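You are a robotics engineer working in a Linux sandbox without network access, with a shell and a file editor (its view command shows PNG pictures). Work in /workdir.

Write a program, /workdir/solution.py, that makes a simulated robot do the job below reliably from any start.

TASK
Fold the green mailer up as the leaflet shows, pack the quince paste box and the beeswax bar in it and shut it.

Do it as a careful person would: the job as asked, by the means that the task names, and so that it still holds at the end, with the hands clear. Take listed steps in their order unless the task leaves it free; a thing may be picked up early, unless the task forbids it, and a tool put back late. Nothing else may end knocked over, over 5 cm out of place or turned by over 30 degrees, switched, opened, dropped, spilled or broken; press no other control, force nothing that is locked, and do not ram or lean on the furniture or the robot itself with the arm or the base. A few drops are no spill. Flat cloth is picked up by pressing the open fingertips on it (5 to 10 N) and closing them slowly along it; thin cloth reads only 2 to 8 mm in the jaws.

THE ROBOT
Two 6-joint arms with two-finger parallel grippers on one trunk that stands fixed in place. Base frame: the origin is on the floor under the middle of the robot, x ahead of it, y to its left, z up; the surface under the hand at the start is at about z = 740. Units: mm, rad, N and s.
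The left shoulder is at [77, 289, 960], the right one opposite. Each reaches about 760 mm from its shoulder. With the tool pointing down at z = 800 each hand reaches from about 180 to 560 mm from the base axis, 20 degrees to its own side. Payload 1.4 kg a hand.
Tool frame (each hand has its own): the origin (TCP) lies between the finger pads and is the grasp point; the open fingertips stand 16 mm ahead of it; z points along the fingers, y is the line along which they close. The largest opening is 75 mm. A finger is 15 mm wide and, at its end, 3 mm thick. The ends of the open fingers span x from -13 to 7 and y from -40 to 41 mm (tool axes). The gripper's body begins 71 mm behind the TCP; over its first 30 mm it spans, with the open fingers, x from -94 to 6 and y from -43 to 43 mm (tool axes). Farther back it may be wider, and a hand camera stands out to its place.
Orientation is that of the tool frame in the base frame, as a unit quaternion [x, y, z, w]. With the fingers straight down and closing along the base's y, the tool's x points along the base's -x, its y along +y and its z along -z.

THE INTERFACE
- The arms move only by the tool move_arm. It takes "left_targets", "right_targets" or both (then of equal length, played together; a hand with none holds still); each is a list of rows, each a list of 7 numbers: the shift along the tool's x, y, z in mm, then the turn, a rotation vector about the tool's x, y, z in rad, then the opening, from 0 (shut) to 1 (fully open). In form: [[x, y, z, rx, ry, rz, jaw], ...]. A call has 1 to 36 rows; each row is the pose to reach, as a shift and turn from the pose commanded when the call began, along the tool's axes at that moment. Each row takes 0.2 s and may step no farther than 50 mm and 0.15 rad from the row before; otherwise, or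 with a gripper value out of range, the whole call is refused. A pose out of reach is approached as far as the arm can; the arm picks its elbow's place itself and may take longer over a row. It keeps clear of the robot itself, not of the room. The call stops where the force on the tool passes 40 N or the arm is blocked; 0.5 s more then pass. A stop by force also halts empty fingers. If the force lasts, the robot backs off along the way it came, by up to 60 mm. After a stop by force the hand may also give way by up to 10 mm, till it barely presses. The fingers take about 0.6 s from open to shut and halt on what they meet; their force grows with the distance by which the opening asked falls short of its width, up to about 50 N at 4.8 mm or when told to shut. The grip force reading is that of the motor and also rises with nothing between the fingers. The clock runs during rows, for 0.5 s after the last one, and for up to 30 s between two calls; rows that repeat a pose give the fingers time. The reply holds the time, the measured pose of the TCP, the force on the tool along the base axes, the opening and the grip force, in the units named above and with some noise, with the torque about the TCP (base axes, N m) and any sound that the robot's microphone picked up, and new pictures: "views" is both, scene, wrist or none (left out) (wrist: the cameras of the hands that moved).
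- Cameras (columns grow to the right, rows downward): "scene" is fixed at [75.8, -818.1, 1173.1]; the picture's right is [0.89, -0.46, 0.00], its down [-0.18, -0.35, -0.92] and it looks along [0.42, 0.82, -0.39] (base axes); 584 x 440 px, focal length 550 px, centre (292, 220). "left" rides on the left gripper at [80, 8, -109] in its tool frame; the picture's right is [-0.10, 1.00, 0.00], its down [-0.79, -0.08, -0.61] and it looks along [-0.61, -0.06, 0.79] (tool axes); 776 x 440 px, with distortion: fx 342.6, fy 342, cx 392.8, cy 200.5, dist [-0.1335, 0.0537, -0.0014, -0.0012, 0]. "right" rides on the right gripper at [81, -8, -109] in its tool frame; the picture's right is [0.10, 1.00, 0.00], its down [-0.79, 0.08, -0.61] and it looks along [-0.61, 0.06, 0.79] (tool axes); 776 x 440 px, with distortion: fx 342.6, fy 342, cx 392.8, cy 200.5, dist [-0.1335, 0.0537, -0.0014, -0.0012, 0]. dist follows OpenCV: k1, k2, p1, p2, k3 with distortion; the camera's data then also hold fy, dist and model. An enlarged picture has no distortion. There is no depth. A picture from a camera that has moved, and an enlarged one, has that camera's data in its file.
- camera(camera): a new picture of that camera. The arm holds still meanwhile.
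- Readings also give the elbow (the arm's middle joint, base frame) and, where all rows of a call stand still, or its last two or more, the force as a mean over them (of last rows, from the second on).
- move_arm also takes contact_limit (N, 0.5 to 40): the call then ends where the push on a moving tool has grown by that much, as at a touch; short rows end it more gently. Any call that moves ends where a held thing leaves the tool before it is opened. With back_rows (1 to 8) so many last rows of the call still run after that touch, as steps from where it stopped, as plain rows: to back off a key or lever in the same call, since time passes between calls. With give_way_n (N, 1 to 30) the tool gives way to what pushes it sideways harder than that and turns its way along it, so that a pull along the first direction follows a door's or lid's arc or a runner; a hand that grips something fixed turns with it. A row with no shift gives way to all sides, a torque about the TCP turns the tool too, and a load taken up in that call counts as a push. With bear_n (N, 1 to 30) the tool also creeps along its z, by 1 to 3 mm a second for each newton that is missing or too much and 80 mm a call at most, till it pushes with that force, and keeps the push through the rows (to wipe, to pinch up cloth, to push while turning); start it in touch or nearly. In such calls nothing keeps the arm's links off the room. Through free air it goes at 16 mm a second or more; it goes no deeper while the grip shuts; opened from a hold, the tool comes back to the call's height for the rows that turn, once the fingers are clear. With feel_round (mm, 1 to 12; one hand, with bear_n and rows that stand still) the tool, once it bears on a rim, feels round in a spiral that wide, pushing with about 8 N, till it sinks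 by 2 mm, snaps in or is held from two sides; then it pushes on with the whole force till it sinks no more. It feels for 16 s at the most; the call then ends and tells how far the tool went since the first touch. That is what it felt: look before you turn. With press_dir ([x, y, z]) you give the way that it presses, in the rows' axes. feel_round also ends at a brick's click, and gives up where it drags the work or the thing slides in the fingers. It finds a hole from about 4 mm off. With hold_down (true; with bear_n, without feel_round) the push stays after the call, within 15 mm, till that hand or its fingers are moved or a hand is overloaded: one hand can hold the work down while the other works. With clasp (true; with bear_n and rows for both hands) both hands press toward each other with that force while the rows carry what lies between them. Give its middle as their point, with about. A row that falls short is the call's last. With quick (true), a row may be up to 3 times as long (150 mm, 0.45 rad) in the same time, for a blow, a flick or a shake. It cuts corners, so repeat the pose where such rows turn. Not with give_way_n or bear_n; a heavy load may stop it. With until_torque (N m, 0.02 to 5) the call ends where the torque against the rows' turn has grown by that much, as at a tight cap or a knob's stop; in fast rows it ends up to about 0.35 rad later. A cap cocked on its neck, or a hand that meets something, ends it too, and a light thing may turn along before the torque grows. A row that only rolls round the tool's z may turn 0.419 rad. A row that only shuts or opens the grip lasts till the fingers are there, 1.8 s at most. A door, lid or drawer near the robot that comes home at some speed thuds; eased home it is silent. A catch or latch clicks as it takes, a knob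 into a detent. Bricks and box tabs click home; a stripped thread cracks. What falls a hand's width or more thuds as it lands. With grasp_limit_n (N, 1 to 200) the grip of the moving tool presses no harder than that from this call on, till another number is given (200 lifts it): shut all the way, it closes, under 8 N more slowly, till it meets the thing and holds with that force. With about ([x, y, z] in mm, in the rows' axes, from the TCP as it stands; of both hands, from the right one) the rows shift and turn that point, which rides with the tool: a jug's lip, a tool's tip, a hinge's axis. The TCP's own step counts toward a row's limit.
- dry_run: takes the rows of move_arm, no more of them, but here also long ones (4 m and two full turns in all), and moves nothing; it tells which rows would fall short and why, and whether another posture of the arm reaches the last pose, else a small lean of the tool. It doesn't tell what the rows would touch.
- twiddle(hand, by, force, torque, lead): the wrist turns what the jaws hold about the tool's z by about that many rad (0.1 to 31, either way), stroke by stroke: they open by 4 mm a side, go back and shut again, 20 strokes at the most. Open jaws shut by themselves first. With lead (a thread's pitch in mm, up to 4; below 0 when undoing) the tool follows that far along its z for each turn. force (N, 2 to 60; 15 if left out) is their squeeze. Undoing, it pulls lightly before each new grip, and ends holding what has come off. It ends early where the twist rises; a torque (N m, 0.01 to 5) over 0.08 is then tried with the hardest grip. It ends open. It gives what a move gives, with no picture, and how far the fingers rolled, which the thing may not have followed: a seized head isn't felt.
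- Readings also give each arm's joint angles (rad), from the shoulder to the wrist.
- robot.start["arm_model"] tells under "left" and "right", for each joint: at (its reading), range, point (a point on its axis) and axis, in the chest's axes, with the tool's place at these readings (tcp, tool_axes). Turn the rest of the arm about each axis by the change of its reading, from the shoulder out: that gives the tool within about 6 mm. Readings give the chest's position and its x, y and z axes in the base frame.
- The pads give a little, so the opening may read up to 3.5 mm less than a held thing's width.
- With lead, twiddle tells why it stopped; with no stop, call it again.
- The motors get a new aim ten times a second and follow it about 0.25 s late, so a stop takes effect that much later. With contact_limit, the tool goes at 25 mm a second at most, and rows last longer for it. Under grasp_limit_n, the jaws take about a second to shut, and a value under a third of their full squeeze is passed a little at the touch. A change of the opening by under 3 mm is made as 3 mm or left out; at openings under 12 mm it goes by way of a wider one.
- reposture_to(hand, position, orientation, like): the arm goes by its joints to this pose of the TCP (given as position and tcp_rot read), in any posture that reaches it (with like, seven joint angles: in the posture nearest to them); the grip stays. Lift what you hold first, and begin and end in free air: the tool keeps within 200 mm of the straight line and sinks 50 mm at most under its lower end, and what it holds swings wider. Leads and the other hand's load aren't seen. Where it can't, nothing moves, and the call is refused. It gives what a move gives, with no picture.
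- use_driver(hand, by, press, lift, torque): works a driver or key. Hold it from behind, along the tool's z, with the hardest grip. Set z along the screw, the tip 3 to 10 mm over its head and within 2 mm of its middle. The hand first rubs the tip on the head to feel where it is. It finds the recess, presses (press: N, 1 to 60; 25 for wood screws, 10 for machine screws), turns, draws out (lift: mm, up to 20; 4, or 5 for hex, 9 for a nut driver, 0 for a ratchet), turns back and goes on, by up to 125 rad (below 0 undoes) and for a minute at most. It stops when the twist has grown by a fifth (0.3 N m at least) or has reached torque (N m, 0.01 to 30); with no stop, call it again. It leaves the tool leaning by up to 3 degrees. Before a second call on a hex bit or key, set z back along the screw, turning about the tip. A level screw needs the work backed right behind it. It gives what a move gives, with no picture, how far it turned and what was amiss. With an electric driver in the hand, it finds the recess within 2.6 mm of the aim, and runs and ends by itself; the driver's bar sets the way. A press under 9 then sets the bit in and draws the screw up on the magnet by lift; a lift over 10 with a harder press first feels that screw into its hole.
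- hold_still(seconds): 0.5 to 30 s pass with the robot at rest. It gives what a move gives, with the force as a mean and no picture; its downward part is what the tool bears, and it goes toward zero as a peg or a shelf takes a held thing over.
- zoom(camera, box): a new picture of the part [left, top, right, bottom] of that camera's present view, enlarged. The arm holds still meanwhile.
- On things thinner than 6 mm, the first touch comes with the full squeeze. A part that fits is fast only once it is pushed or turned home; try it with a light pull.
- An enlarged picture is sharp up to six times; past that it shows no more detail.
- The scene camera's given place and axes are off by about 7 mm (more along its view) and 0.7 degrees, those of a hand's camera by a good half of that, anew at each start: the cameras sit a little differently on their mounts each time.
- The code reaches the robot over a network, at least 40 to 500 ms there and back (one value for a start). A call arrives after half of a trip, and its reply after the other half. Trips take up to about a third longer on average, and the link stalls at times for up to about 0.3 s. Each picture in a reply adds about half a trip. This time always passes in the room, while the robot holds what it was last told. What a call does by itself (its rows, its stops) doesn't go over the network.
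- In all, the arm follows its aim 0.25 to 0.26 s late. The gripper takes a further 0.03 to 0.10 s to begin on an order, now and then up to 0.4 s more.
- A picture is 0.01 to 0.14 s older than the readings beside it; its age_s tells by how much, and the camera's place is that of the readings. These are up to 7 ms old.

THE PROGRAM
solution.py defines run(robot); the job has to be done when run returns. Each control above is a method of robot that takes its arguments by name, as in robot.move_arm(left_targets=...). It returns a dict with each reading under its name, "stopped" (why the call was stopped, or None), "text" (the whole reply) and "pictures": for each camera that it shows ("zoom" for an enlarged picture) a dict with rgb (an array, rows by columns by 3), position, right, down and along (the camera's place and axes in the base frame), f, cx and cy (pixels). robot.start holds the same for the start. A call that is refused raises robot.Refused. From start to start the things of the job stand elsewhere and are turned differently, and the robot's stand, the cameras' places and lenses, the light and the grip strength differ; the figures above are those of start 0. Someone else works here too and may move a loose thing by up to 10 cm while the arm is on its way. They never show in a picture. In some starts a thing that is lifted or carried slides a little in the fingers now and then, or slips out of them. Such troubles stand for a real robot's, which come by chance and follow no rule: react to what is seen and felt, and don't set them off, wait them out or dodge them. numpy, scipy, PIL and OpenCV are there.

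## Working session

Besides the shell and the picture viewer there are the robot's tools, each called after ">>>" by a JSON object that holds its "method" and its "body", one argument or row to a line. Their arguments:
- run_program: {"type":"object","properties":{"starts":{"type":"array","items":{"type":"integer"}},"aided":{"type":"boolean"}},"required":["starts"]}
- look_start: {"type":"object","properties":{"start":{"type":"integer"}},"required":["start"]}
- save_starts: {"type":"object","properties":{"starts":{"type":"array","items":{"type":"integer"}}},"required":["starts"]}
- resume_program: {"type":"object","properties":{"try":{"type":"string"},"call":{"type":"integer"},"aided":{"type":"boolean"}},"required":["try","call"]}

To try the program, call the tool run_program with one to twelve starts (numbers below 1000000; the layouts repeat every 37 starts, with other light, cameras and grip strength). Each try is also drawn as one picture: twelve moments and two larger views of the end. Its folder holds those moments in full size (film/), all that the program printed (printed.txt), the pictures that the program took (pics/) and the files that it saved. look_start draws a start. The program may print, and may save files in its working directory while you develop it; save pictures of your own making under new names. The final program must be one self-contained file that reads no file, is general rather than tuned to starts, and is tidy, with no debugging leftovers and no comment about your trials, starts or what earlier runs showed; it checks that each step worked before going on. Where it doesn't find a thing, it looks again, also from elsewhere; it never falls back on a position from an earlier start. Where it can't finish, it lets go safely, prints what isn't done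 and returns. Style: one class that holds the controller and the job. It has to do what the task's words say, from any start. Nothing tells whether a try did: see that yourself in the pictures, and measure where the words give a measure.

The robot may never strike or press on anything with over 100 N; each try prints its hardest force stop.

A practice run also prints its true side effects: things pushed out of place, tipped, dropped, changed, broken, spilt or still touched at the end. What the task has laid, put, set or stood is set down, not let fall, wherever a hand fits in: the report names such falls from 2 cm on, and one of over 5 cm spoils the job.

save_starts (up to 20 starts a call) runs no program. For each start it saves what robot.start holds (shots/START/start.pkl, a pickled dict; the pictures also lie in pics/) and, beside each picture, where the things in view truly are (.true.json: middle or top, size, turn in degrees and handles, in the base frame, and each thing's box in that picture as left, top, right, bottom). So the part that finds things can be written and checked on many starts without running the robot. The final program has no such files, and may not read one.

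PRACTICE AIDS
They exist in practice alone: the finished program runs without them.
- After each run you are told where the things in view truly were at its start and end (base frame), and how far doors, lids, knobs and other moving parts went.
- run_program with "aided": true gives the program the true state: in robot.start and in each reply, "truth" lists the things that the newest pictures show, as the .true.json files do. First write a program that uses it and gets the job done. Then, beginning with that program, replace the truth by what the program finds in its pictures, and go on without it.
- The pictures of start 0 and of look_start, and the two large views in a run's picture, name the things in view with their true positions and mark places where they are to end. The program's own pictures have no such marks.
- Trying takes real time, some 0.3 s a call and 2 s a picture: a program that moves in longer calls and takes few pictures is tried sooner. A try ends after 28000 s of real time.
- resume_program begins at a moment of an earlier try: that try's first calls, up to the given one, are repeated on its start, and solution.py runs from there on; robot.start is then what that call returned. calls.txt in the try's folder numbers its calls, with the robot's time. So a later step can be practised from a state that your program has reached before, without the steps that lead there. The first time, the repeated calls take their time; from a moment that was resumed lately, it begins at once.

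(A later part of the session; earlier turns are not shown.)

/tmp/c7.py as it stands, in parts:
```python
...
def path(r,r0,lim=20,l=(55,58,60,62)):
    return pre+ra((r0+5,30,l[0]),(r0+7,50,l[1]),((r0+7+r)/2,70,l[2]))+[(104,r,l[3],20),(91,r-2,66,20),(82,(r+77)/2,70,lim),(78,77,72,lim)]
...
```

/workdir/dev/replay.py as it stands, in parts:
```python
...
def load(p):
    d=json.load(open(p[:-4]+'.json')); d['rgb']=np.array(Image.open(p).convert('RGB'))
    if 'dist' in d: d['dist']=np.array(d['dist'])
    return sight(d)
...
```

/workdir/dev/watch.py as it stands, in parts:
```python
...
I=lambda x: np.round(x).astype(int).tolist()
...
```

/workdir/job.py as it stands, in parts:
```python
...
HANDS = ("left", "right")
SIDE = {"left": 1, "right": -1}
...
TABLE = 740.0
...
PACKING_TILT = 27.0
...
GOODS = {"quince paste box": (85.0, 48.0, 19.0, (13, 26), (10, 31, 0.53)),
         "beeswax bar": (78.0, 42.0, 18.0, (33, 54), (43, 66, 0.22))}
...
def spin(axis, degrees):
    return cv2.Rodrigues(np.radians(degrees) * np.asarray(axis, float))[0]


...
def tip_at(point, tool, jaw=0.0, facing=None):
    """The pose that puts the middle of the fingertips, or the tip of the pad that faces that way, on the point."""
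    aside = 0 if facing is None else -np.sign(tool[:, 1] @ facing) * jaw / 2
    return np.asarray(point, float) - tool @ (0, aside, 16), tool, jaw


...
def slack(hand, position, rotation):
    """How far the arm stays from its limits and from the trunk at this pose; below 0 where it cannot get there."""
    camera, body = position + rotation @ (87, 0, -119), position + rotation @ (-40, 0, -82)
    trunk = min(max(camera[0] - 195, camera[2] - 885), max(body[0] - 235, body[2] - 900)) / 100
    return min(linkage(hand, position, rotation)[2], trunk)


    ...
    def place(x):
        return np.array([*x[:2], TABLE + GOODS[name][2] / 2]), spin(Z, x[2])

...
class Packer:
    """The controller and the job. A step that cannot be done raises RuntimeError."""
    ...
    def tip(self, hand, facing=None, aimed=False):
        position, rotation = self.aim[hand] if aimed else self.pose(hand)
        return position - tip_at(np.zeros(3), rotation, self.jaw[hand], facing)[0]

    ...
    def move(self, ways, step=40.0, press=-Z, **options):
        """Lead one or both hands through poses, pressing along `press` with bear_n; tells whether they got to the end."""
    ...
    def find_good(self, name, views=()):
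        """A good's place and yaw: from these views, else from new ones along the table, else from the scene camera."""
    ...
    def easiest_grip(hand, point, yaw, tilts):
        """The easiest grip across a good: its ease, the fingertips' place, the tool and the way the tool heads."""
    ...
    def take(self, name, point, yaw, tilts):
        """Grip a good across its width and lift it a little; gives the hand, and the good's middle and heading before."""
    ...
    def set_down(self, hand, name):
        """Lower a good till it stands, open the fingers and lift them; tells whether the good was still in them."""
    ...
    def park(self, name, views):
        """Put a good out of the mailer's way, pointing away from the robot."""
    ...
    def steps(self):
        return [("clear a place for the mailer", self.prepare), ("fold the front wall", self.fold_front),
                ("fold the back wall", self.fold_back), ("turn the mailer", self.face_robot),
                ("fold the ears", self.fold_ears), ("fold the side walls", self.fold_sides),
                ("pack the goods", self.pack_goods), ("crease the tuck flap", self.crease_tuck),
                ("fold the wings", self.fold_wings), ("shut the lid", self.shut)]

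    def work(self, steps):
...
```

View /tmp/inside.png

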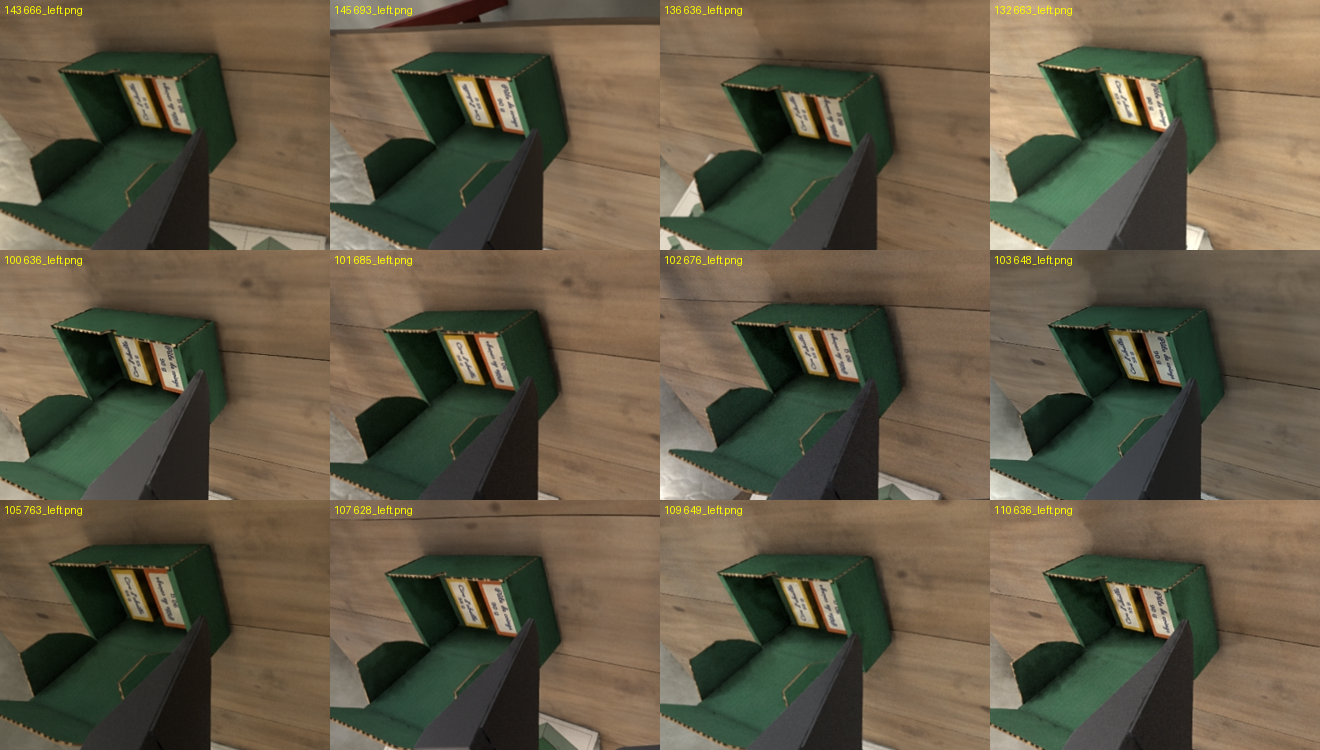

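```bash
cd /workdir && sed -n '/    def play(/,/    def move(/p' job.py; sed -n '/    def pry(/,/    def get_under_back/p' job.py; awk 'NR>=84&&NR<=106{printf "%s:%.1f ",$1,$2-p} {p=$2}' runs/101_start102/calls.txt; echo; awk 'NR>=50&&NR<=66{printf "%s:%.1f ",$1,$2-p} {p=$2}' runs/101_start107/calls.txt; echo
cat > solution.py <<'EOF'
def run(robot):
    print([l for l in robot.start['text'].split('\n') if 'stop' in l])
EOF
```

```text
    def play(self, poses, press, options):
        """One call of move_arm; tells whether it ran to its end."""
        for hand, way in poses.items():
            origin, axes = self.as_read(hand, *self.aim[hand])
            rows = []
            for position, rotation, jaw in way:
                position, rotation = self.as_read(hand, position, rotation)
                turn = Rotation.from_matrix(axes.T @ rotation).as_rotvec()
                rows.append(np.r_[(position - origin) @ axes, turn, np.clip(jaw / OPEN, 0, 1)].tolist())
            options[hand + "_targets"] = rows
            if "bear_n" in options:
                options["press_dir"] = (press @ axes).tolist()
        try:
            self.state = self.robot.move_arm(views="none", **options)
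        except self.robot.Refused:
            self.state = dict(self.state, stopped=None, text="")
            return False
        self.clicks += self.state["text"].count("click")
        for hand, way in poses.items():
            self.aim[hand], self.jaw[hand] = way[-1][:2], way[-1][2]
            self.pressing.pop(hand, None)
        if self.state["stopped"] or "out of reach" in self.state["text"]:
            self.sync(*poses)
            return False
        for hand in poses if "bear_n" in options else ():
            crept = (self.aim[hand][0] - self.pose(hand)[0])[2] + options["bear_n"] / STIFFNESS
            self.aim[hand] = (self.aim[hand][0] - press * crept / press[2], self.aim[hand][1])
        return True

    def recover(self, poses, drifts):
        """After a call that ended early: how many of its rows are done with, or None if the move has to end.

        A row that is barely out of reach is passed. A stop ends the push of a hand that holds the work down, so that
        push is renewed; if that hand caused the stop, the move goes on."""
        if not self.state["stopped"]:
            short = re.search(r"row (\d+): .*short by ([\d.]+) mm", self.state["text"])
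            return int(short[1]) if short and float(short[2]) < 12 else None
        cause = re.search(r"row (\d+) \((\w+) hand", self.state["text"])
        for hand, drift in drifts.items():
            self.sync(hand)
            self.lean_on(hand, *self.pressing[hand])
            self.anchor[hand] -= drift
        return min(int(cause[1]), *map(len, poses.values())) - 1 if cause and cause[2] not in poses else None

    def move(self, ways, step=40.0, press=-Z, **options):
    def pry(self, hand, edge, toward, preload, path, height=60.0):
        """Push a fingertip against the edge of a flat flap and lift the flap by friction, along (ahead, up) points."""
        self.land(hand, edge - toward * 11, leaning(toward, 10, 0), 60, toward, height=height)
        start = self.tip(hand, toward, aimed=True)
        push = [tip_at(start + toward * (11 + preload) * t, leaning(toward, 10 + preload / 3.6 * t, 0), 60, toward)
                for t in np.linspace(0.1, 1, 10) ** 1.5]
        self.move({hand: push}, step=7, bear_n=3)
        start = self.aim[hand][0]
        self.move({hand: [(start + toward * ahead + Z * (up + 5),) for ahead, up in path]}, step=5)
        self.move({hand: [(self.pose(hand)[0] - toward * (25 + path[-1][0]),)]}, step=20)
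        self.sync(hand)

    def scoop(self, hand, by, rise=11.0):
        """Slide a fingertip along the table, under an edge that stands a little off it, and raise it."""
        self.shift(hand, by, step=3, bear_n=2)
        self.shift(hand, Z * rise, step=12)

    def push_front(self, u, hand, holder):
        """Get under the front wall and push it far over, as card springs back."""
        self.land(hand, self.spot(u, -137), leaning(self.V, 32, 0), 38, self.V, height=30)
        floor = self.local(self.tip(hand, self.V))[2]
        self.scoop(hand, self.V * 42)
        path = []
        for a, jaw in zip((14, 30, 48, 68, 90, 110, 126, 138, 146, 149), [38] * 9 + [0]):
            r, lean = np.interp(a, (14, 42, 72), (60, 56, 47)), np.interp(a, (14, 42, 90, 146), (36, 45, 30, 40))
            point = self.spot(u, -59 - r * cos(a) - 2 * sin(a), floor + r * sin(a) - 4 * min(0, cos(a)))
            path.append((point, leaning(self.V, lean, a / 20), jaw))
        self.trace(hand, path, holder, self.V, step=12)

    def fold_front(self):
        """Fold the front wall over, and leave one hand on it."""
        holder, hand = self.lid_hand_first()
        u, ears = -28 * np.sign(self.U[0]), [("front ear", s) for s in (1, -1)]
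        for attempt in range(5):
            self.travel({holder: tip_at(self.spot(u, 27, 70), leaning(-self.V, 20, 12)),
                         hand: tip_at(self.spot(u, -150, 80), leaning(self.V, 10, 0), 60, self.V)}, 90)
            if not (self.look([hand, holder], "front") and self.at_home(1.8)):
                self.lay_out()
                continue
            self.land(holder, self.spot(u, 27, CARD), leaning(-self.V, 20, 12), height=40)
            self.lean_on(holder, 28)
            if self.angles["front"] < 10:
                self.pry(hand, self.spot(u, -124), self.V, 66 + 3 * attempt, [(0, 0), (0, 24), (3, 30)])
                self.angles["front"] = 6
                self.look([hand], "front")
            self.push_front(u, hand, holder)
            self.withdraw(holder, 70)
            self.angles.update(dict.fromkeys(ears, -35), front=149)
            if self.look([holder], "front", *ears) and self.angles["front"] > 130:
                self.shift(hand, -Z * np.clip(0.8 * (150 - self.angles["front"]), 0, 10))
                return
            self.withdraw(hand, 100)
            self.angles = {}
        raise RuntimeError("the front wall does not come up")

    def get_under_back(self, u, hand, holder):
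84:6.8 85:0.2 86:0.2 87:3.8 88:0.8 89:1.7 90:1.2 91:1.3 92:0.9 93:1.3 94:1.3 95:1.1 96:1.3 97:1.3 98:1.2 99:1.7 100:0.9 101:1.7 102:3.9 103:2.2 104:1.7 105:0.1 106:2.3 
50:3.6 51:0.2 52:0.2 53:2.8 54:1.0 55:1.7 56:1.3 57:1.2 58:1.3 59:1.9 60:0.8 61:1.7 62:3.9 63:2.3 64:1.1 65:0.1 66:2.6 
```

>>> {"method": "resume_program", "body": {
  "try": "101_start102",
  "call": 104
}}

```text
start 102: the program ran to its end; ended at 153 s after 0 calls; force stops 4, the hardest at 77 N; side effects: farm box is still touched; picture: runs/102_start102/film.png
truly, at the start (base frame, mm): green mailer middle [397.0, -87.0, 741.0], turned -97.0 degrees; quince paste box middle [375.0, 256.0, 749.0], turned 142.0 degrees; green mailer inside top [401.0, -87.0, 743.0], turned -97.0 degrees; beeswax bar middle [241.0, -319.0, 749.0], turned -173.0 degrees; green mailer left front ear middle [322.0, 44.0, 741.0], turned to -0.0 degrees (shut 90.0, open 0.0); green mailer front wall middle [307.0, -77.0, 741.0], turned to 0.0 degrees (shut 90.0, open 0.0); green mailer right front ear middle [294.0, -197.0, 741.0], turned to -0.0 degrees (shut 90.0, open 0.0); green mailer right outer wall middle [382.0, -217.0, 741.0], turned to -0.0 degrees (shut 90.0, open 0.0); green mailer left outer wall middle [412.0, 43.0, 741.0], turned to -0.0 degrees (shut 90.0, open 0.0); green mailer right wall top middle [378.0, -253.0, 741.0], turned to 0.0 degrees (shut 90.0, open 0.0); green mailer left wall top middle [416.0, 79.0, 741.0], turned to 0.0 degrees (shut 90.0, open 0.0); green mailer right inner wall middle [374.0, -288.0, 741.0], turned to 0.0 degrees (shut 90.0, open 0.0); green mailer left inner wall middle [420.0, 114.0, 741.0], turned to 0.0 degrees (shut 90.0, open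 0.0); green mailer right back ear middle [473.0, -218.0, 741.0], turned to 0.0 degrees (shut 90.0, open 0.0); green mailer back wall middle [488.0, -98.0, 741.0], turned to -0.0 degrees (shut 90.0, open 0.0); green mailer left back ear middle [501.0, 23.0, 741.0], turned to 0.0 degrees (shut 90.0, open 0.0)
truly, at the end (base frame, mm): green mailer middle [421.0, 18.0, 741.0], turned -179.0 degrees; quince paste box middle [485.0, 464.0, 749.0], turned -179.0 degrees; green mailer inside top [421.0, 14.0, 743.0], turned -179.0 degrees; beeswax bar middle [521.0, -452.0, 749.0], turned -176.0 degrees; green mailer back wall middle [423.0, -73.0, 741.0], turned to 0.0 degrees (shut 90.0, open 0.0); green mailer front wall middle [419.0, 109.0, 746.0], turned to 8.6 degrees (shut 90.0, open 0.0); green mailer right outer wall middle [290.0, 16.0, 742.0], turned to 0.1 degrees (shut 90.0, open 0.0); green mailer right back ear middle [302.0, -74.0, 742.0], turned to 0.3 degrees (shut 90.0, open 0.0); green mailer right front ear middle [298.0, 106.0, 746.0], turned to 0.3 degrees (shut 90.0, open 0.0); green mailer right wall top middle [254.0, 15.0, 742.0], turned to -0.0 degrees (shut 90.0, open 0.0); green mailer lid middle [425.0, -163.0, 742.0], turned to -0.0 degrees (shut 90.0, open 0.0); green mailer left back ear middle [544.0, -70.0, 742.0], turned to 0.4 degrees (shut 90.0, open 0.0); green mailer left outer wall middle [552.0, 21.0, 742.0], turned to 0.1 degrees (shut 90.0, open 0.0); green mailer left front ear middle [541.0, 110.0, 746.0], turned to 0.1 degrees (shut 90.0, open 0.0); green mailer right lid wing middle [314.0, -166.0, 742.0], turned to 0.3 degrees (shut 90.0, open 0.0); green mailer right inner wall middle [219.0, 14.0, 742.0], turned to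 0.0 degrees (shut 90.0, open 0.0)
truly, parts that move: green mailer left front ear turns from 90 (shut) to 0 (open) degrees: -0 at the start, -0 to 0.1 on the way, 0.1 at the end; green mailer front wall turns from 90 (shut) to 0 (open) degrees: 0 at the start, 0 to 28.6 on the way, 8.6 at the end; green mailer right front ear turns from 90 (shut) to 0 (open) degrees: -0 at the start, -0 to 0.3 on the way, 0.3 at the end; green mailer right outer wall turns from 90 (shut) to 0 (open) degrees: -0 at the start, -0 to 0.1 on the way, 0.1 at the end; green mailer left outer wall turns from 90 (shut) to 0 (open) degrees: -0 at the start, -0 to 0.1 on the way, 0.1 at the end; green mailer right wall top turns from 90 (shut) to 0 (open) degrees: 0 at the start, 0 to 0 on the way, -0 at the end; green mailer left wall top turns from 90 (shut) to 0 (open) degrees: 0 at the start, 0 to 0.6 on the way, 0.3 at the end; green mailer right inner wall turns from 90 (shut) to 0 (open) degrees: 0 at the start, 0 to 0 on the way, 0 at the end
['stops so far: 4, the hardest at 77 N']
```

```bash
cd /workdir && cp job.py solution.py
```

```text
(no output)
```

```bash
cd /workdir && cat > solution.py <<'EOF'
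import sys
sys.path.insert(0,'/workdir/dev')
from watch import *
class Q(Watch):
    ZOOM_TRACE=set()
    def zoom(s,*a,**k): pass
    def play(s,poses,press,options):
        o=dict(options); r=super().play(poses,press,options)
        if s.state.get('stopped') or 'bear_n' in o:
            who=[sys._getframe(i).f_code.co_name for i in range(3,7)]
            print('   call',s.calls,who,o,{h:(I(s.tip(h)),I(s.state[h+'_contact_force'])) for h in poses},s.state.get('stopped') and s.state['stopped'][:90])
        return r
    def push_front(s,*a): raise SystemExit
def run(robot):
    j=Q(robot)
    try: j.work(j.steps()[:2])
    except SystemExit: pass
EOF
python -c "import solution"
```

```text
(no output)
```

>>> {"method": "run_program", "body": {
  "starts": [102],
  "aided": true
}}

```text
start 102: the program ran to its end; ended at 148 s after 102 calls; force stops 2, the hardest at 40 N; side effects: farm box is still touched; picture: runs/103_start102/film.png
truly, at the start (base frame, mm): green mailer middle [397.0, -87.0, 741.0], turned -97.0 degrees; quince paste box middle [375.0, 256.0, 749.0], turned 142.0 degrees; green mailer inside top [401.0, -87.0, 743.0], turned -97.0 degrees; beeswax bar middle [241.0, -319.0, 749.0], turned -173.0 degrees; green mailer left front ear middle [322.0, 44.0, 741.0], turned to -0.0 degrees (shut 90.0, open 0.0); green mailer front wall middle [307.0, -77.0, 741.0], turned to 0.0 degrees (shut 90.0, open 0.0); green mailer right front ear middle [294.0, -197.0, 741.0], turned to -0.0 degrees (shut 90.0, open 0.0); green mailer right outer wall middle [382.0, -217.0, 741.0], turned to -0.0 degrees (shut 90.0, open 0.0); green mailer left outer wall middle [412.0, 43.0, 741.0], turned to -0.0 degrees (shut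 90.0, open 0.0); green mailer right wall top middle [378.0, -253.0, 741.0], turned to 0.0 degrees (shut 90.0, open 0.0); green mailer left wall top middle [416.0, 79.0, 741.0], turned to 0.0 degrees (shut 90.0, open 0.0); green mailer right inner wall middle [374.0, -288.0, 741.0], turned to 0.0 degrees (shut 90.0, open 0.0); green mailer left inner wall middle [420.0, 114.0, 741.0], turned to 0.0 degrees (shut 90.0, open 0.0); green mailer right back ear middle [473.0, -218.0, 741.0], turned to 0.0 degrees (shut 90.0, open 0.0); green mailer back wall middle [488.0, -98.0, 741.0], turned to -0.0 degrees (shut 90.0, open 0.0); green mailer left back ear middle [501.0, 23.0, 741.0], turned to 0.0 degrees (shut 90.0, open 0.0)
truly, at the end (base frame, mm): green mailer middle [421.0, 8.0, 741.0], turned -178.0 degrees; quince paste box middle [487.0, 463.0, 749.0], turned -180.0 degrees; green mailer inside top [421.0, 4.0, 743.0], turned -178.0 degrees; beeswax bar middle [511.0, -449.0, 749.0], turned -178.0 degrees; green mailer back wall middle [424.0, -83.0, 741.0], turned to 0.0 degrees (shut 90.0, open 0.0); green mailer front wall middle [417.0, 99.0, 746.0], turned to 7.8 degrees (shut 90.0, open 0.0); green mailer right outer wall middle [290.0, 4.0, 742.0], turned to 0.0 degrees (shut 90.0, open 0.0); green mailer right back ear middle [303.0, -86.0, 742.0], turned to 0.2 degrees (shut 90.0, open 0.0); green mailer right front ear middle [296.0, 94.0, 746.0], turned to 0.3 degrees (shut 90.0, open 0.0); green mailer right wall top middle [254.0, 2.0, 742.0], turned to 0.0 degrees (shut 90.0, open 0.0); green mailer lid middle [427.0, -173.0, 742.0], turned to 0.0 degrees (shut 90.0, open 0.0); green mailer left back ear middle [545.0, -77.0, 742.0], turned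 to 0.4 degrees (shut 90.0, open 0.0); green mailer left outer wall middle [552.0, 13.0, 742.0], turned to 0.0 degrees (shut 90.0, open 0.0); green mailer left front ear middle [539.0, 102.0, 746.0], turned to 0.2 degrees (shut 90.0, open 0.0); green mailer right lid wing middle [316.0, -178.0, 742.0], turned to 0.3 degrees (shut 90.0, open 0.0); green mailer right inner wall middle [219.0, 1.0, 742.0], turned to 0.0 degrees (shut 90.0, open 0.0)
truly, parts that move: green mailer left front ear turns from 90 (shut) to 0 (open) degrees: -0 at the start, -0 to 0.2 on the way, 0.2 at the end; green mailer front wall turns from 90 (shut) to 0 (open) degrees: 0 at the start, 0 to 27.1 on the way, 7.8 at the end; green mailer right front ear turns from 90 (shut) to 0 (open) degrees: -0 at the start, -0 to 0.3 on the way, 0.3 at the end; green mailer right outer wall turns from 90 (shut) to 0 (open) degrees: -0 at the start, -0 to 0.1 on the way, 0 at the end; green mailer left outer wall turns from 90 (shut) to 0 (open) degrees: -0 at the start, -0 to 0.1 on the way, 0 at the end; green mailer right wall top turns from 90 (shut) to 0 (open) degrees: 0 at the start, 0 to 0 on the way, 0 at the end; green mailer left wall top turns from 90 (shut) to 0 (open) degrees: 0 at the start, 0 to 0.6 on the way, 0.3 at the end; green mailer right inner wall turns from 90 (shut) to 0 (open) degrees: 0 at the start, 0 to 0 on the way, 0 at the end
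```

```bash
cd /workdir && cp job.py solution.py && grep -E "^====|call |!!" $(ls -d runs/*_start102 | tail -1)/log.txt | cut -c1-230
```

```text
==== prepare  call 0 t 0.0 11:56:06
==== park quince paste box call 16 t 14.9 11:56:31
   call 24 ['stay', 'set_down', 'park', 'f'] {'bear_n': 3} {'left': ([491, 459, 749], [-1, 0, 1])} None
==== park beeswax bar call 26 t 36.3 11:56:49
  !! 33 48.8 ['right hand out of reach, approached as far as the arm can: row 10 (row 10: joint 4 at its end (1 is at the shoulder); short by 9.0 mm and 0.0 rad)']
  !! 34 49.9 ['stopped in row 3 (right hand): the force on the tool passed its limit at 40 N (the readings are from after the stop); the commanded pose is now the me']
   call 34 ['stay', 'set_down', 'park', 'f'] {'bear_n': 3} {'right': ([526, -466, 753], [-2, 1, -2])} stopped in row 3 (right hand): the force on the tool passed its limit at 40 N (the reading
==== lay_out  call 36 t 52.3 11:57:04
==== drag  call 40 t 56.8 11:57:12
   call 43 ['stay', 'drag', 'f', 'lay_out'] {'bear_n': 8} {'left': ([373, 45, 743], [-1, 0, 9]), 'right': ([479, -195, 741], [-2, -1, 10])} None
   call 44 ['drag', 'f', 'lay_out', 'f'] {'bear_n': 8} {'left': ([519, 76, 741], [-1, 0, 8]), 'right': ([379, -136, 744], [3, -4, 12])} None
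  !! travel spread_out 1 {'left': (2, 7), 'right': (5, 0)}
==== drag  call 49 t 71.6 11:57:29
   call 52 ['stay', 'drag', 'f', 'lay_out'] {'bear_n': 8} {'left': ([376, 86, 743], [-1, 0, 10]), 'right': ([530, -180, 740], [-2, 0, 10])} None
   call 53 ['drag', 'f', 'lay_out', 'f'] {'bear_n': 8} {'left': ([513, 89, 740], [-10, 2, 7]), 'right': ([403, -184, 744], [6, 0, 10])} None
==== drag  call 58 t 86.3 11:57:45
   call 61 ['stay', 'drag', 'f', 'lay_out'] {'bear_n': 8} {'left': ([460, 107, 742], [2, -1, 9]), 'right': ([535, -155, 740], [2, 1, 9])} None
   call 62 ['drag', 'f', 'lay_out', 'f'] {'bear_n': 8} {'left': ([516, 96, 740], [-9, 3, 7]), 'right': ([525, -176, 741], [4, 4, 9])} None
  !! travel spread_out 1 {'left': (2, 7), 'right': (4, 1)}
==== fold_front  call 83 t 115.2 11:58:22
   call 89 ['stay', 'land', 'fold_front', 'f'] {'bear_n': 4.0} {'right': ([390, -28, 744], [-1, -3, 8])} None
   call 90 ['stay', '<genexpr>', 'lean_on', 'lean_on'] {'bear_n': np.float64(14.0), 'hold_down': True} {'right': ([389, -28, 743], [-4, -7, 17])} None
   call 91 ['stay', '<genexpr>', 'lean_on', 'lean_on'] {'bear_n': np.float64(23.8), 'hold_down': True} {'right': ([389, -28, 742], [-4, -10, 23])} None
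  !! 92 132.2 ['stopped in row 3 (right hand): the force on the tool passed its limit at 40 N (the readings are from after the stop); the commanded pose is now the me']
   call 92 ['stay', '<genexpr>', 'lean_on', 'lean_on'] {'bear_n': np.float64(28.0), 'hold_down': True} {'right': ([389, -24, 745], [2, -1, 6])} stopped in row 3 (right hand): the force on the tool passed its limit at 40 N (the rea
   call 93 ['stay', '<genexpr>', 'lean_on', 'lean_on'] {'bear_n': np.float64(12.6), 'hold_down': True} {'right': ([389, -24, 743], [-2, -6, 15])} None
   call 94 ['stay', '<genexpr>', 'lean_on', 'lean_on'] {'bear_n': np.float64(21.419999999999998), 'hold_down': True} {'right': ([389, -24, 742], [-3, -9, 22])} None
   call 95 ['stay', '<genexpr>', 'lean_on', 'lean_on'] {'bear_n': np.float64(25.2), 'hold_down': True} {'right': ([388, -24, 742], [-2, -9, 24])} None
   call 98 ['stay', 'land', 'pry', 'fold_front'] {'bear_n': 4.0} {'left': ([387, 105, 746], [2, 0, 8])} None
   call 99 ['pry', 'fold_front', 'f', 'work'] {'bear_n': 3} {'left': ([385, 87, 749], [2, 19, 8])} None
```

```bash
cd /workdir && sed -n '/def easiest_grip/,/def drag_way/p' job.py; sed -n '/^def linkage/,/^def /p' job.py; sed -n '/def sync/,/def cut_up/p' job.py | head -14; awk 'NR>=26&&NR<=37{printf "%s:%.1f ",$1,$2-p} {p=$2}' runs/101_start102/calls.txt; echo;  awk 'NR>=26&&NR<=37{printf "%s:%.1f ",$1,$2-p} {p=$2}' runs/103_start102/calls.txt; grep -A3 "park beeswax" runs/103_start102/log.txt | cut -c1-200
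```

```text
    def easiest_grip(hand, point, yaw, tilts):
        """The easiest grip across a good: its ease, the fingertips' place, the tool and the way the tool heads."""
        grips = []
        for ahead in (spin(Z, yaw)[:, 0], -spin(Z, yaw)[:, 0]):
            for tilt in tilts:
                for lean in (0, 7, -7):
                    tool = spin(ahead, lean) @ tilted(ahead, tilt)
                    grip = point + Z * (4 + 7 * sin(abs(tilt)) + 24 * sin(abs(lean))) - ahead * tilt / 4.5
                    room = min(slack(hand, tip_at(grip + Z * z, tool)[0], tool) for z in (0, 45))
                    grips.append((min(room, 0.3) - abs(lean) / 50 - abs(tilt - 15) / 500, grip, tool, ahead))
        return max(grips, key=lambda grip: grip[0])

    def draw(self, hand, point, name, way):
        """Press on a good that cannot be gripped where it lies, and slide it this way."""
        self.land(hand, point + Z * (GOODS[name][2] + 4), tilted(-way, 36), height=100)
        self.shift(hand, way * 150, step=15, bear_n=5)
        self.unload(hand)

    def holds(self, hand, name):
        return abs(self.opening(hand) - GOODS[name][1] - 1) < 7

    def take(self, name, point, yaw, tilts):
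        """Grip a good across its width and lift it a little; gives the hand, and the good's middle and heading before."""
        for attempt in range(8):
            hand = HANDS[int(point[1] < 0)]
            ease, grip, tool, ahead = self.easiest_grip(hand, point, yaw, tilts)
            seen = None
            if self.angles and abs(point[1] - self.centre[1]) < 180:
                self.draw(hand, point, name, Y * np.sign(point[1] - self.centre[1]))
            elif ease < -0.12:
                self.draw(hand, point, name, unit(((60, 300 * SIDE[hand], 0) - point) * (1, 1, 0)))
            else:
                self.travel({hand: tip_at(grip + Z * 50, tool, OPEN)}, 110)
                seen = spot_good([self.view(hand)], name)
            if not seen:
                point, yaw = self.find_good(name)
                continue
            shift, turn = seen[1] - point, wrap(2 * (seen[2] - yaw)) / 2
            clear, point, yaw = seen
            if clear < 0.6 - 0.04 * attempt or np.linalg.norm(shift) > 25 or abs(turn) > 15:
                continue
            self.trace(hand, [(grip + shift + Z * z, spin(Z, turn) @ tool, OPEN) for z in (32, 0)])
            self.move({hand: [(None, None, 0)]}, grasp_limit_n=20)
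            self.shift(hand, Z * 16)
            if self.holds(hand, name):
                return hand, point, spin(Z, turn) @ ahead
            self.move({hand: [(self.aim[hand][0] - Z * 12,)] + [(None, None, OPEN)] * 3}, grasp_limit_n=200)
            self.withdraw(hand, 60)
        raise RuntimeError(f"the {name} cannot be gripped")

    def set_down(self, hand, name):
        """Lower a good till it stands, open the fingers and lift them; tells whether the good was still in them."""
        held = self.holds(hand, name)
        if held:
            self.stay([hand], 12, bear_n=3)
        self.move({hand: [(self.pose(hand)[0], None, GOODS[name][1] + 14)]}, grasp_limit_n=200)
        self.move({hand: [(self.aim[hand][0] + Z * 25,), (self.aim[hand][0] + Z * 70 - X * 15,)]})
        self.sync(hand)
        return held

    def park(self, name, views):
        """Put a good out of the mailer's way, pointing away from the robot."""
        for attempt in range(4):
            hand, point, ahead = self.take(name, *self.find_good(name, views), (0, 10, 20, 30, 40, -10))
            taken = any(place[1] * SIDE[hand] > 0 for place, _ in self.parked.values())
            goal = np.array([self.home[0] + 70 - 110 * taken, 460 * SIDE[hand], TABLE])
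            turn = spin(Z, -np.degrees(np.arctan2(ahead[1], ahead[0])))
            position, tool = self.aim[hand]
            self.move({hand: [(goal + turn @ (position - point) + Z * 2, turn @ tool)]}, step=30)
            if self.set_down(hand, name):
                self.parked[name] = goal, 0.0
                return
            views = ()
        raise RuntimeError(f"the {name} keeps slipping")

    # ------------------------------------------------------------ placing the mailer

    def drag_way(self):
def linkage(hand, position, rotation):
    """The arm at this tool pose: a point on each joint's axis, the axes, and how far (rad) it stays from its limits."""
    z = rotation[:, 2]
    foot = np.array([60, 300 * SIDE[hand], 960.0])
    wrist = position - 166.7 * z - 43.8 * rotation[:, 0]
    out = unit((wrist - foot) * (1, 1, 0))
    across = np.array([-out[1], out[0], 0])
    pitch = np.arctan2(z @ out, z[2]) % (2 * np.pi)
    link = out * np.sin(pitch) + Z * np.cos(pitch)
    axis = out * np.cos(pitch) - Z * np.sin(pitch)
    yaw = np.arctan2(z @ across, link @ z)
    roll = np.arctan2(-axis @ rotation[:, 1], axis @ rotation[:, 0])
    shoulder, knuckle = foot + 20 * out, wrist - 74 * link
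    r, h = (knuckle - shoulder) @ out, (knuckle - shoulder)[2]
    stretch = (r * r + h * h - 264 ** 2 - 252.2 ** 2) / (2 * 264 * 252.2)
    bend = np.arccos(np.clip(stretch, -1, 1))
    lift = np.arctan2(r, h) - np.arctan2(252.2 * np.sin(bend), 264 + 252.2 * np.cos(bend))
    elbow = shoulder + 264 * (out * np.sin(lift) + Z * np.cos(lift))
    margin = min(bend - 0.2 - max(0, stretch - 1), 1.536 - abs(pitch - lift - bend - 0.24),
                 1.536 - abs(yaw), 2.059 - abs(roll))
    points = np.array([foot, shoulder, elbow, knuckle, wrist, wrist])
    return points, np.array([Z, across, across, across, axis, z]), margin


def slack(hand, position, rotation):
    def sync(self, *hands):
        """Count further moves from where these hands are."""
        for hand in hands:
            self.aim[hand] = self.pose(hand)

    def cut_up(self, ways, step):
26:1.3 27:3.1 28:0.2 29:1.4 30:1.1 31:3.0 32:0.9 33:2.7 34:1.4 35:1.0 36:1.4 37:3.6 
26:1.4 27:3.2 28:0.1 29:1.5 30:1.0 31:3.1 32:0.9 33:2.7 34:1.1 35:1.1 36:1.3 37:3.6 ==== park beeswax bar call 26 t 36.3 11:56:49
    at [249, -126, 34] err [-1, 0, -3] lag [1, 0, 3] F [0, -1, 1]
    at [250, -124, 6] err [0, 2, 1] lag [1, -2, 3] F [0, 0, 2]
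  take r [251, -124, 5] lag [0, -2, 3] F [0, 1, 0] open 41.6
```

```bash
cd /workdir && cat > solution.py <<'EOF'
def run(robot):
    print([l[:160] for l in robot.start['text'].split('\n') if 'stop' in l])
EOF
```

```text
(no output)
```

>>> {"method": "resume_program", "body": {
  "try": "101_start102",
  "call": 34
}}

```text
start 102: the program ran to its end; ended at 52 s after 0 calls; force stops 1, the hardest at 77 N; side effects: beeswax is still touched; picture: runs/104_start102/film.png
truly, at the start (base frame, mm): green mailer middle [397.0, -87.0, 741.0], turned -97.0 degrees; quince paste box middle [375.0, 256.0, 749.0], turned 142.0 degrees; green mailer inside top [401.0, -87.0, 743.0], turned -97.0 degrees; beeswax bar middle [241.0, -319.0, 749.0], turned -173.0 degrees; green mailer left front ear middle [322.0, 44.0, 741.0], turned to -0.0 degrees (shut 90.0, open 0.0); green mailer front wall middle [307.0, -77.0, 741.0], turned to 0.0 degrees (shut 90.0, open 0.0); green mailer right front ear middle [294.0, -197.0, 741.0], turned to -0.0 degrees (shut 90.0, open 0.0); green mailer right outer wall middle [382.0, -217.0, 741.0], turned to -0.0 degrees (shut 90.0, open 0.0); green mailer left outer wall middle [412.0, 43.0, 741.0], turned to -0.0 degrees (shut 90.0, open 0.0); green mailer right wall top middle [378.0, -253.0, 741.0], turned to 0.0 degrees (shut 90.0, open 0.0); green mailer left wall top middle [416.0, 79.0, 741.0], turned to 0.0 degrees (shut 90.0, open 0.0); green mailer right inner wall middle [374.0, -288.0, 741.0], turned to 0.0 degrees (shut 90.0, open 0.0); green mailer left inner wall middle [420.0, 114.0, 741.0], turned to 0.0 degrees (shut 90.0, open 0.0); green mailer right back ear middle [473.0, -218.0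, 741.0], turned to 0.0 degrees (shut 90.0, open 0.0); green mailer back wall middle [488.0, -98.0, 741.0], turned to -0.0 degrees (shut 90.0, open 0.0); green mailer left back ear middle [501.0, 23.0, 741.0], turned to 0.0 degrees (shut 90.0, open 0.0)
truly, at the end (base frame, mm): green mailer middle [397.0, -87.0, 741.0], turned -97.0 degrees; quince paste box middle [485.0, 464.0, 749.0], turned -179.0 degrees; green mailer inside top [401.0, -87.0, 743.0], turned -97.0 degrees; beeswax bar middle [512.0, -450.0, 751.0], turned -176.0 degrees; green mailer right inner wall middle [374.0, -288.0, 741.0], turned to 0.0 degrees (shut 90.0, open 0.0); green mailer right lid wing middle [565.0, -218.0, 741.0], turned to 0.0 degrees (shut 90.0, open 0.0); green mailer right back ear middle [473.0, -218.0, 741.0], turned to 0.0 degrees (shut 90.0, open 0.0); green mailer right wall top middle [378.0, -253.0, 741.0], turned to 0.0 degrees (shut 90.0, open 0.0); green mailer right outer wall middle [382.0, -217.0, 741.0], turned to -0.0 degrees (shut 90.0, open 0.0); green mailer right front ear middle [294.0, -197.0, 741.0], turned to -0.0 degrees (shut 90.0, open 0.0); notebook middle [790.0, 370.0, 746.0], turned -96.0 degrees; green mailer lid middle [577.0, -108.0, 741.0], turned to -0.0 degrees (shut 90.0, open 0.0); green mailer back wall middle [488.0, -98.0, 741.0], turned to -0.0 degrees (shut 90.0, open 0.0); green mailer tuck flap middle [663.0, -118.0, 741.0], turned to -0.0 degrees (shut 90.0, open 0.0); green mailer left inner wall middle [420.0, 114.0, 741.0], turned to 0.0 degrees (shut 90.0, open 0.0); green mailer left wall top middle [416.0, 79.0, 741.0], turned to 0.0 degrees (shut 90.0, open 0.0)
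truly, parts that move: green mailer left front ear turns from 90 (shut) to 0 (open) degrees: -0 at the start, -0 to -0 on the way, -0 at the end; green mailer front wall turns from 90 (shut) to 0 (open) degrees: 0 at the start, 0 to 0 on the way, 0 at the end; green mailer right front ear turns from 90 (shut) to 0 (open) degrees: -0 at the start, -0 to -0 on the way, -0 at the end; green mailer right outer wall turns from 90 (shut) to 0 (open) degrees: -0 at the start, -0 to -0 on the way, -0 at the end; green mailer left outer wall turns from 90 (shut) to 0 (open) degrees: -0 at the start, -0 to -0 on the way, -0 at the end; green mailer right wall top turns from 90 (shut) to 0 (open) degrees: 0 at the start, 0 to 0 on the way, 0 at the end; green mailer left wall top turns from 90 (shut) to 0 (open) degrees: 0 at the start, 0 to 0 on the way, 0 at the end; green mailer right inner wall turns from 90 (shut) to 0 (open) degrees: 0 at the start, 0 to 0 on the way, 0 at the end
['stops so far: 1, the hardest at 77 N', 'stopped in row 2 (right hand): the force on the tool passed its limit at 77 N (the readings are from after the stop); the commanded pose is now the measured one']
```

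>>> {"method": "save_starts", "body": {
  "starts": [20,22,23,24,26,27,28,29,33,35,36]
}}

```text
shots/20: start.pkl, pics/000_scene.true.json, pics/000_right.true.json, pics/000_left.true.json
shots/22: start.pkl, pics/000_scene.true.json, pics/000_right.true.json, pics/000_left.true.json
shots/23: start.pkl, pics/000_scene.true.json, pics/000_right.true.json, pics/000_left.true.json
shots/24: start.pkl, pics/000_scene.true.json, pics/000_right.true.json, pics/000_left.true.json
shots/26: start.pkl, pics/000_scene.true.json, pics/000_right.true.json, pics/000_left.true.json
shots/27: start.pkl, pics/000_scene.true.json, pics/000_right.true.json, pics/000_left.true.json
shots/28: start.pkl, pics/000_scene.true.json, pics/000_right.true.json, pics/000_left.true.json
shots/29: start.pkl, pics/000_scene.true.json, pics/000_right.true.json, pics/000_left.true.json
shots/33: start.pkl, pics/000_scene.true.json, pics/000_right.true.json, pics/000_left.true.json
shots/35: start.pkl, pics/000_scene.true.json, pics/000_right.true.json, pics/000_left.true.json
shots/36: start.pkl, pics/000_scene.true.json, pics/000_right.true.json, pics/000_left.true.json
```

```bash
cd /workdir && cp job.py solution.py && sed -n '/^def slack/,/^def /p' job.py | head -8; sed -n '/def carry_in/,/def pack_goods/p' job.py; cat > dev/t_park.py <<'EOF'
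import sys,glob,json; sys.path.insert(0,'/workdir')
from job import *
L={}
for f in glob.glob('/workdir/shots/*/pics/*.true.json'):
    st=int(f.split('/')[3])%37; d=json.load(open(f)); d=d if isinstance(d,list) else d.get('things',d.get('truth'))
    for t in d:
        if t['name'] in GOODS or t['name']=='green mailer': L.setdefault(st,{})[t['name']]=(np.array([*t['centre'][:2],TABLE]),t['yaw'])
for st in sorted(L):
    m,yaw=L[st]['green mailer']; hx=np.clip((m+spin(Z,yaw)@(0,60,0))[0],365,420); out=[]
    for n in GOODS:
        if n not in L[st]: continue
        p,y=L[st][n]; hand=HANDS[int(p[1]<0)]
        ease,grip,tool,ahead=Packer.easiest_grip(hand,p,y,(0,10,20,30,40,-10)); pos=tip_at(grip+Z*16,tool)[0]
        turn=spin(Z,-np.degrees(np.arctan2(ahead[1],ahead[0])))
        sl=[min(slack(hand,np.array([x,460*SIDE[hand],TABLE])+turn@(pos-p)+Z*z,turn@tool) for z in (2,-16)) for x in hx+70-np.arange(0,160,30)]
        if sl[0]<0.15: out.append(f'{n[:5]} {p[:2].round()} ease {ease:.2f} x0 {hx+70:.0f} slack {np.round(sl,2)}')
    if out: print(st,*out)
print(len(L))
EOF
python dev/t_park.py
```

```text
def slack(hand, position, rotation):
    """How far the arm stays from its limits and from the trunk at this pose; below 0 where it cannot get there."""
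    camera, body = position + rotation @ (87, 0, -119), position + rotation @ (-40, 0, -82)
    trunk = min(max(camera[0] - 195, camera[2] - 885), max(body[0] - 235, body[2] - 900)) / 100
    return min(linkage(hand, position, rotation)[2], trunk)


def arm_error(hand, position, rotation, flaws):
    def carry_in(self, hand, name, u, leeway):
        """Carry a good over the side wall and down to the base, or back to the table if it has slid in the fingers."""
        def held_at(u, v, z):
            return self.spot(u, v, z), leaning(self.U, 0, PACKING_TILT), 0

        beside = -220 * SIDE[hand]
        self.move({hand: [tip_at(*held_at(beside, -10, 24))]}, step=30)
        for station in (beside, u):
            if self.holds(hand, name):
                self.trace(hand, [held_at(station, -8, 122)], limit=10, step=25)
            if not self.holds(hand, name):
                return
            views = {h: self.view(h) for h in HANDS}
            self.recognise(list(views.values()))
            ahead, under, pitch = self.seat(hand, name, views[hand])
            low = under + 0.7 * abs(pitch) + 26
            if under > 9 * leeway or abs(pitch) > 10 * leeway:
                self.move({hand: [tip_at(*held_at(beside, -10, z)) for z in (122, low)]}, step=25)
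                return
        for z in (115, 85, 55, low):
            if self.holds(hand, name):
                self.trace(hand, [held_at(u, 3 - ahead, z)], limit=10, step=25)

    def pack(self, name, u):
        """Set a good down in the mailer, at this distance from its middle."""
        point, yaw = self.parked[name]
        for attempt in range(7):
            hand, *_ = self.take(name, point, yaw, (PACKING_TILT,))
            self.carry_in(hand, name, u, 1 + attempt / 4)
            self.set_down(hand, name)
            self.travel({hand: tip_at(self.spot(u, -35, 105), leaning(self.U, 0, 12), OPEN)}, 100)
            views = [self.view(hand)] + self.survey()
            if self.contains(name, views):
                return
            point, yaw = self.find_good(name, views)
            if (np.abs(self.local(point)[:2]) < (80, 50)).all():
                return
        raise RuntimeError(f"the {name} does not get into the mailer")

    def pack_goods(self):
20 quinc [252. 350.] ease 0.03 x0 481 slack [-0.21  0.27  0.41  0.52  0.61  0.69]
25 beesw [ 275. -393.] ease 0.23 x0 490 slack [-0.28  0.22  0.38  0.49  0.58  0.67]
28 beesw [ 241. -319.] ease 0.03 x0 490 slack [-0.28  0.22  0.38  0.49  0.58  0.67]
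33 quinc [261. 297.] ease 0.06 x0 468 slack [0.15 0.34 0.46 0.56 0.64 0.63] beesw [ 286. -158.] ease 0.25 x0 468 slack [0.15 0.34 0.46 0.56 0.64 0.63]
37
```

```bash
cd /workdir && python - <<'EOF'
s=open('job.py').read()
old=s[s.index('    def park(self, name, views):'):s.index('            if self.set_down(hand, name):\n                self.parked[name]')]
new='''    def park(self, name, views):
        """Put a good out of the mailer's way, pointing away from the robot, where the arm stays off its limits."""
        for attempt in range(4):
            hand, point, ahead = self.take(name, *self.find_good(name, views), (0, 10, 20, 30, 40, -10))
            turn = spin(Z, -np.degrees(np.arctan2(ahead[1], ahead[0])))
            offset, tool = turn @ (self.aim[hand][0] - point), turn @ self.aim[hand][1]
            taken = [place[0] for place, _ in self.parked.values() if place[1] * SIDE[hand] > 0]
            farthest = taken[0] - 110 if taken else self.home[0] + 70
            goal = max((np.array([farthest - nearer, 460 * SIDE[hand], TABLE]) for nearer in (0, 20, 40, 60, 80)),
                       key=lambda place: min(slack(hand, place + offset - Z * 16, tool), 0.25))
            self.move({hand: [(goal + offset + Z * 2, tool)]}, step=30)
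'''
open('job.py','w').write(s.replace(old,new))
t=open('dev/t_park.py').read()
t=t[:t.index("        sl=[")]+'''        off,tl=turn@(pos-p),turn@tool
        f=lambda k: slack(hand,np.array([hx+70-k,460*SIDE[hand],TABLE])+off-Z*16,tl); k=max((0,20,40,60,80),key=lambda k:min(f(k),0.25))
        e=Packer.easiest_grip(hand,np.array([hx+70-k,460*SIDE[hand],TABLE]),0.,(PACKING_TILT,))[0]
        if k or e<0.15: out.append(f'{n[:5]} x {hx+70-k:.0f} (-{k}) slack {f(0):.2f}->{f(k):.2f} regrip ease {e:.2f}')
    if out: print(st,*out)
'''
open('dev/t_park.py','w').write(t)
EOF
python dev/t_park.py; timeout 500 python dev/t_fake.py 2>&1 | tail -3; cp job.py solution.py; cp job.py dev/job_105.py; awk 'length>130' solution.py | wc -l; grep -n -i -E "debug|trial|start [0-9]|run [0-9]|open\(|truth" solution.py
```

```text
20 quinc x 461 (-20) slack -0.20->0.26 regrip ease 0.28
25 beesw x 450 (-40) slack -0.27->0.32 regrip ease 0.28
28 beesw x 450 (-40) slack -0.27->0.32 regrip ease 0.28
33 quinc x 448 (-20) slack 0.20->0.33 regrip ease 0.28 beesw x 448 (-20) slack 0.20->0.33 regrip ease 0.28
  File "/workdir/job.py", line 1548, in shut
    raise RuntimeError("the lid does not stay shut")
RuntimeError: the lid does not stay shut
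1
1492:    def reopen(self):
1511:            self.reopen()
```

```bash
cd /workdir && for s in 143 145 136 132 100 101 102 103 105 107 109 110; do echo -n "$s:$(tail -45 runs/101_start$s/calls.txt | grep -c hold_still) "; done; echo; awk 'length>130{print FILENAME":"NR": "length}' solution.py; cmp job.py solution.py && python -c "import solution" && echo same
```

```text
143:4 145:4 136:4 132:4 100:4 101:4 102:4 103:4 105:4 107:4 109:4 110:4 
solution.py:1506: 131
same
```

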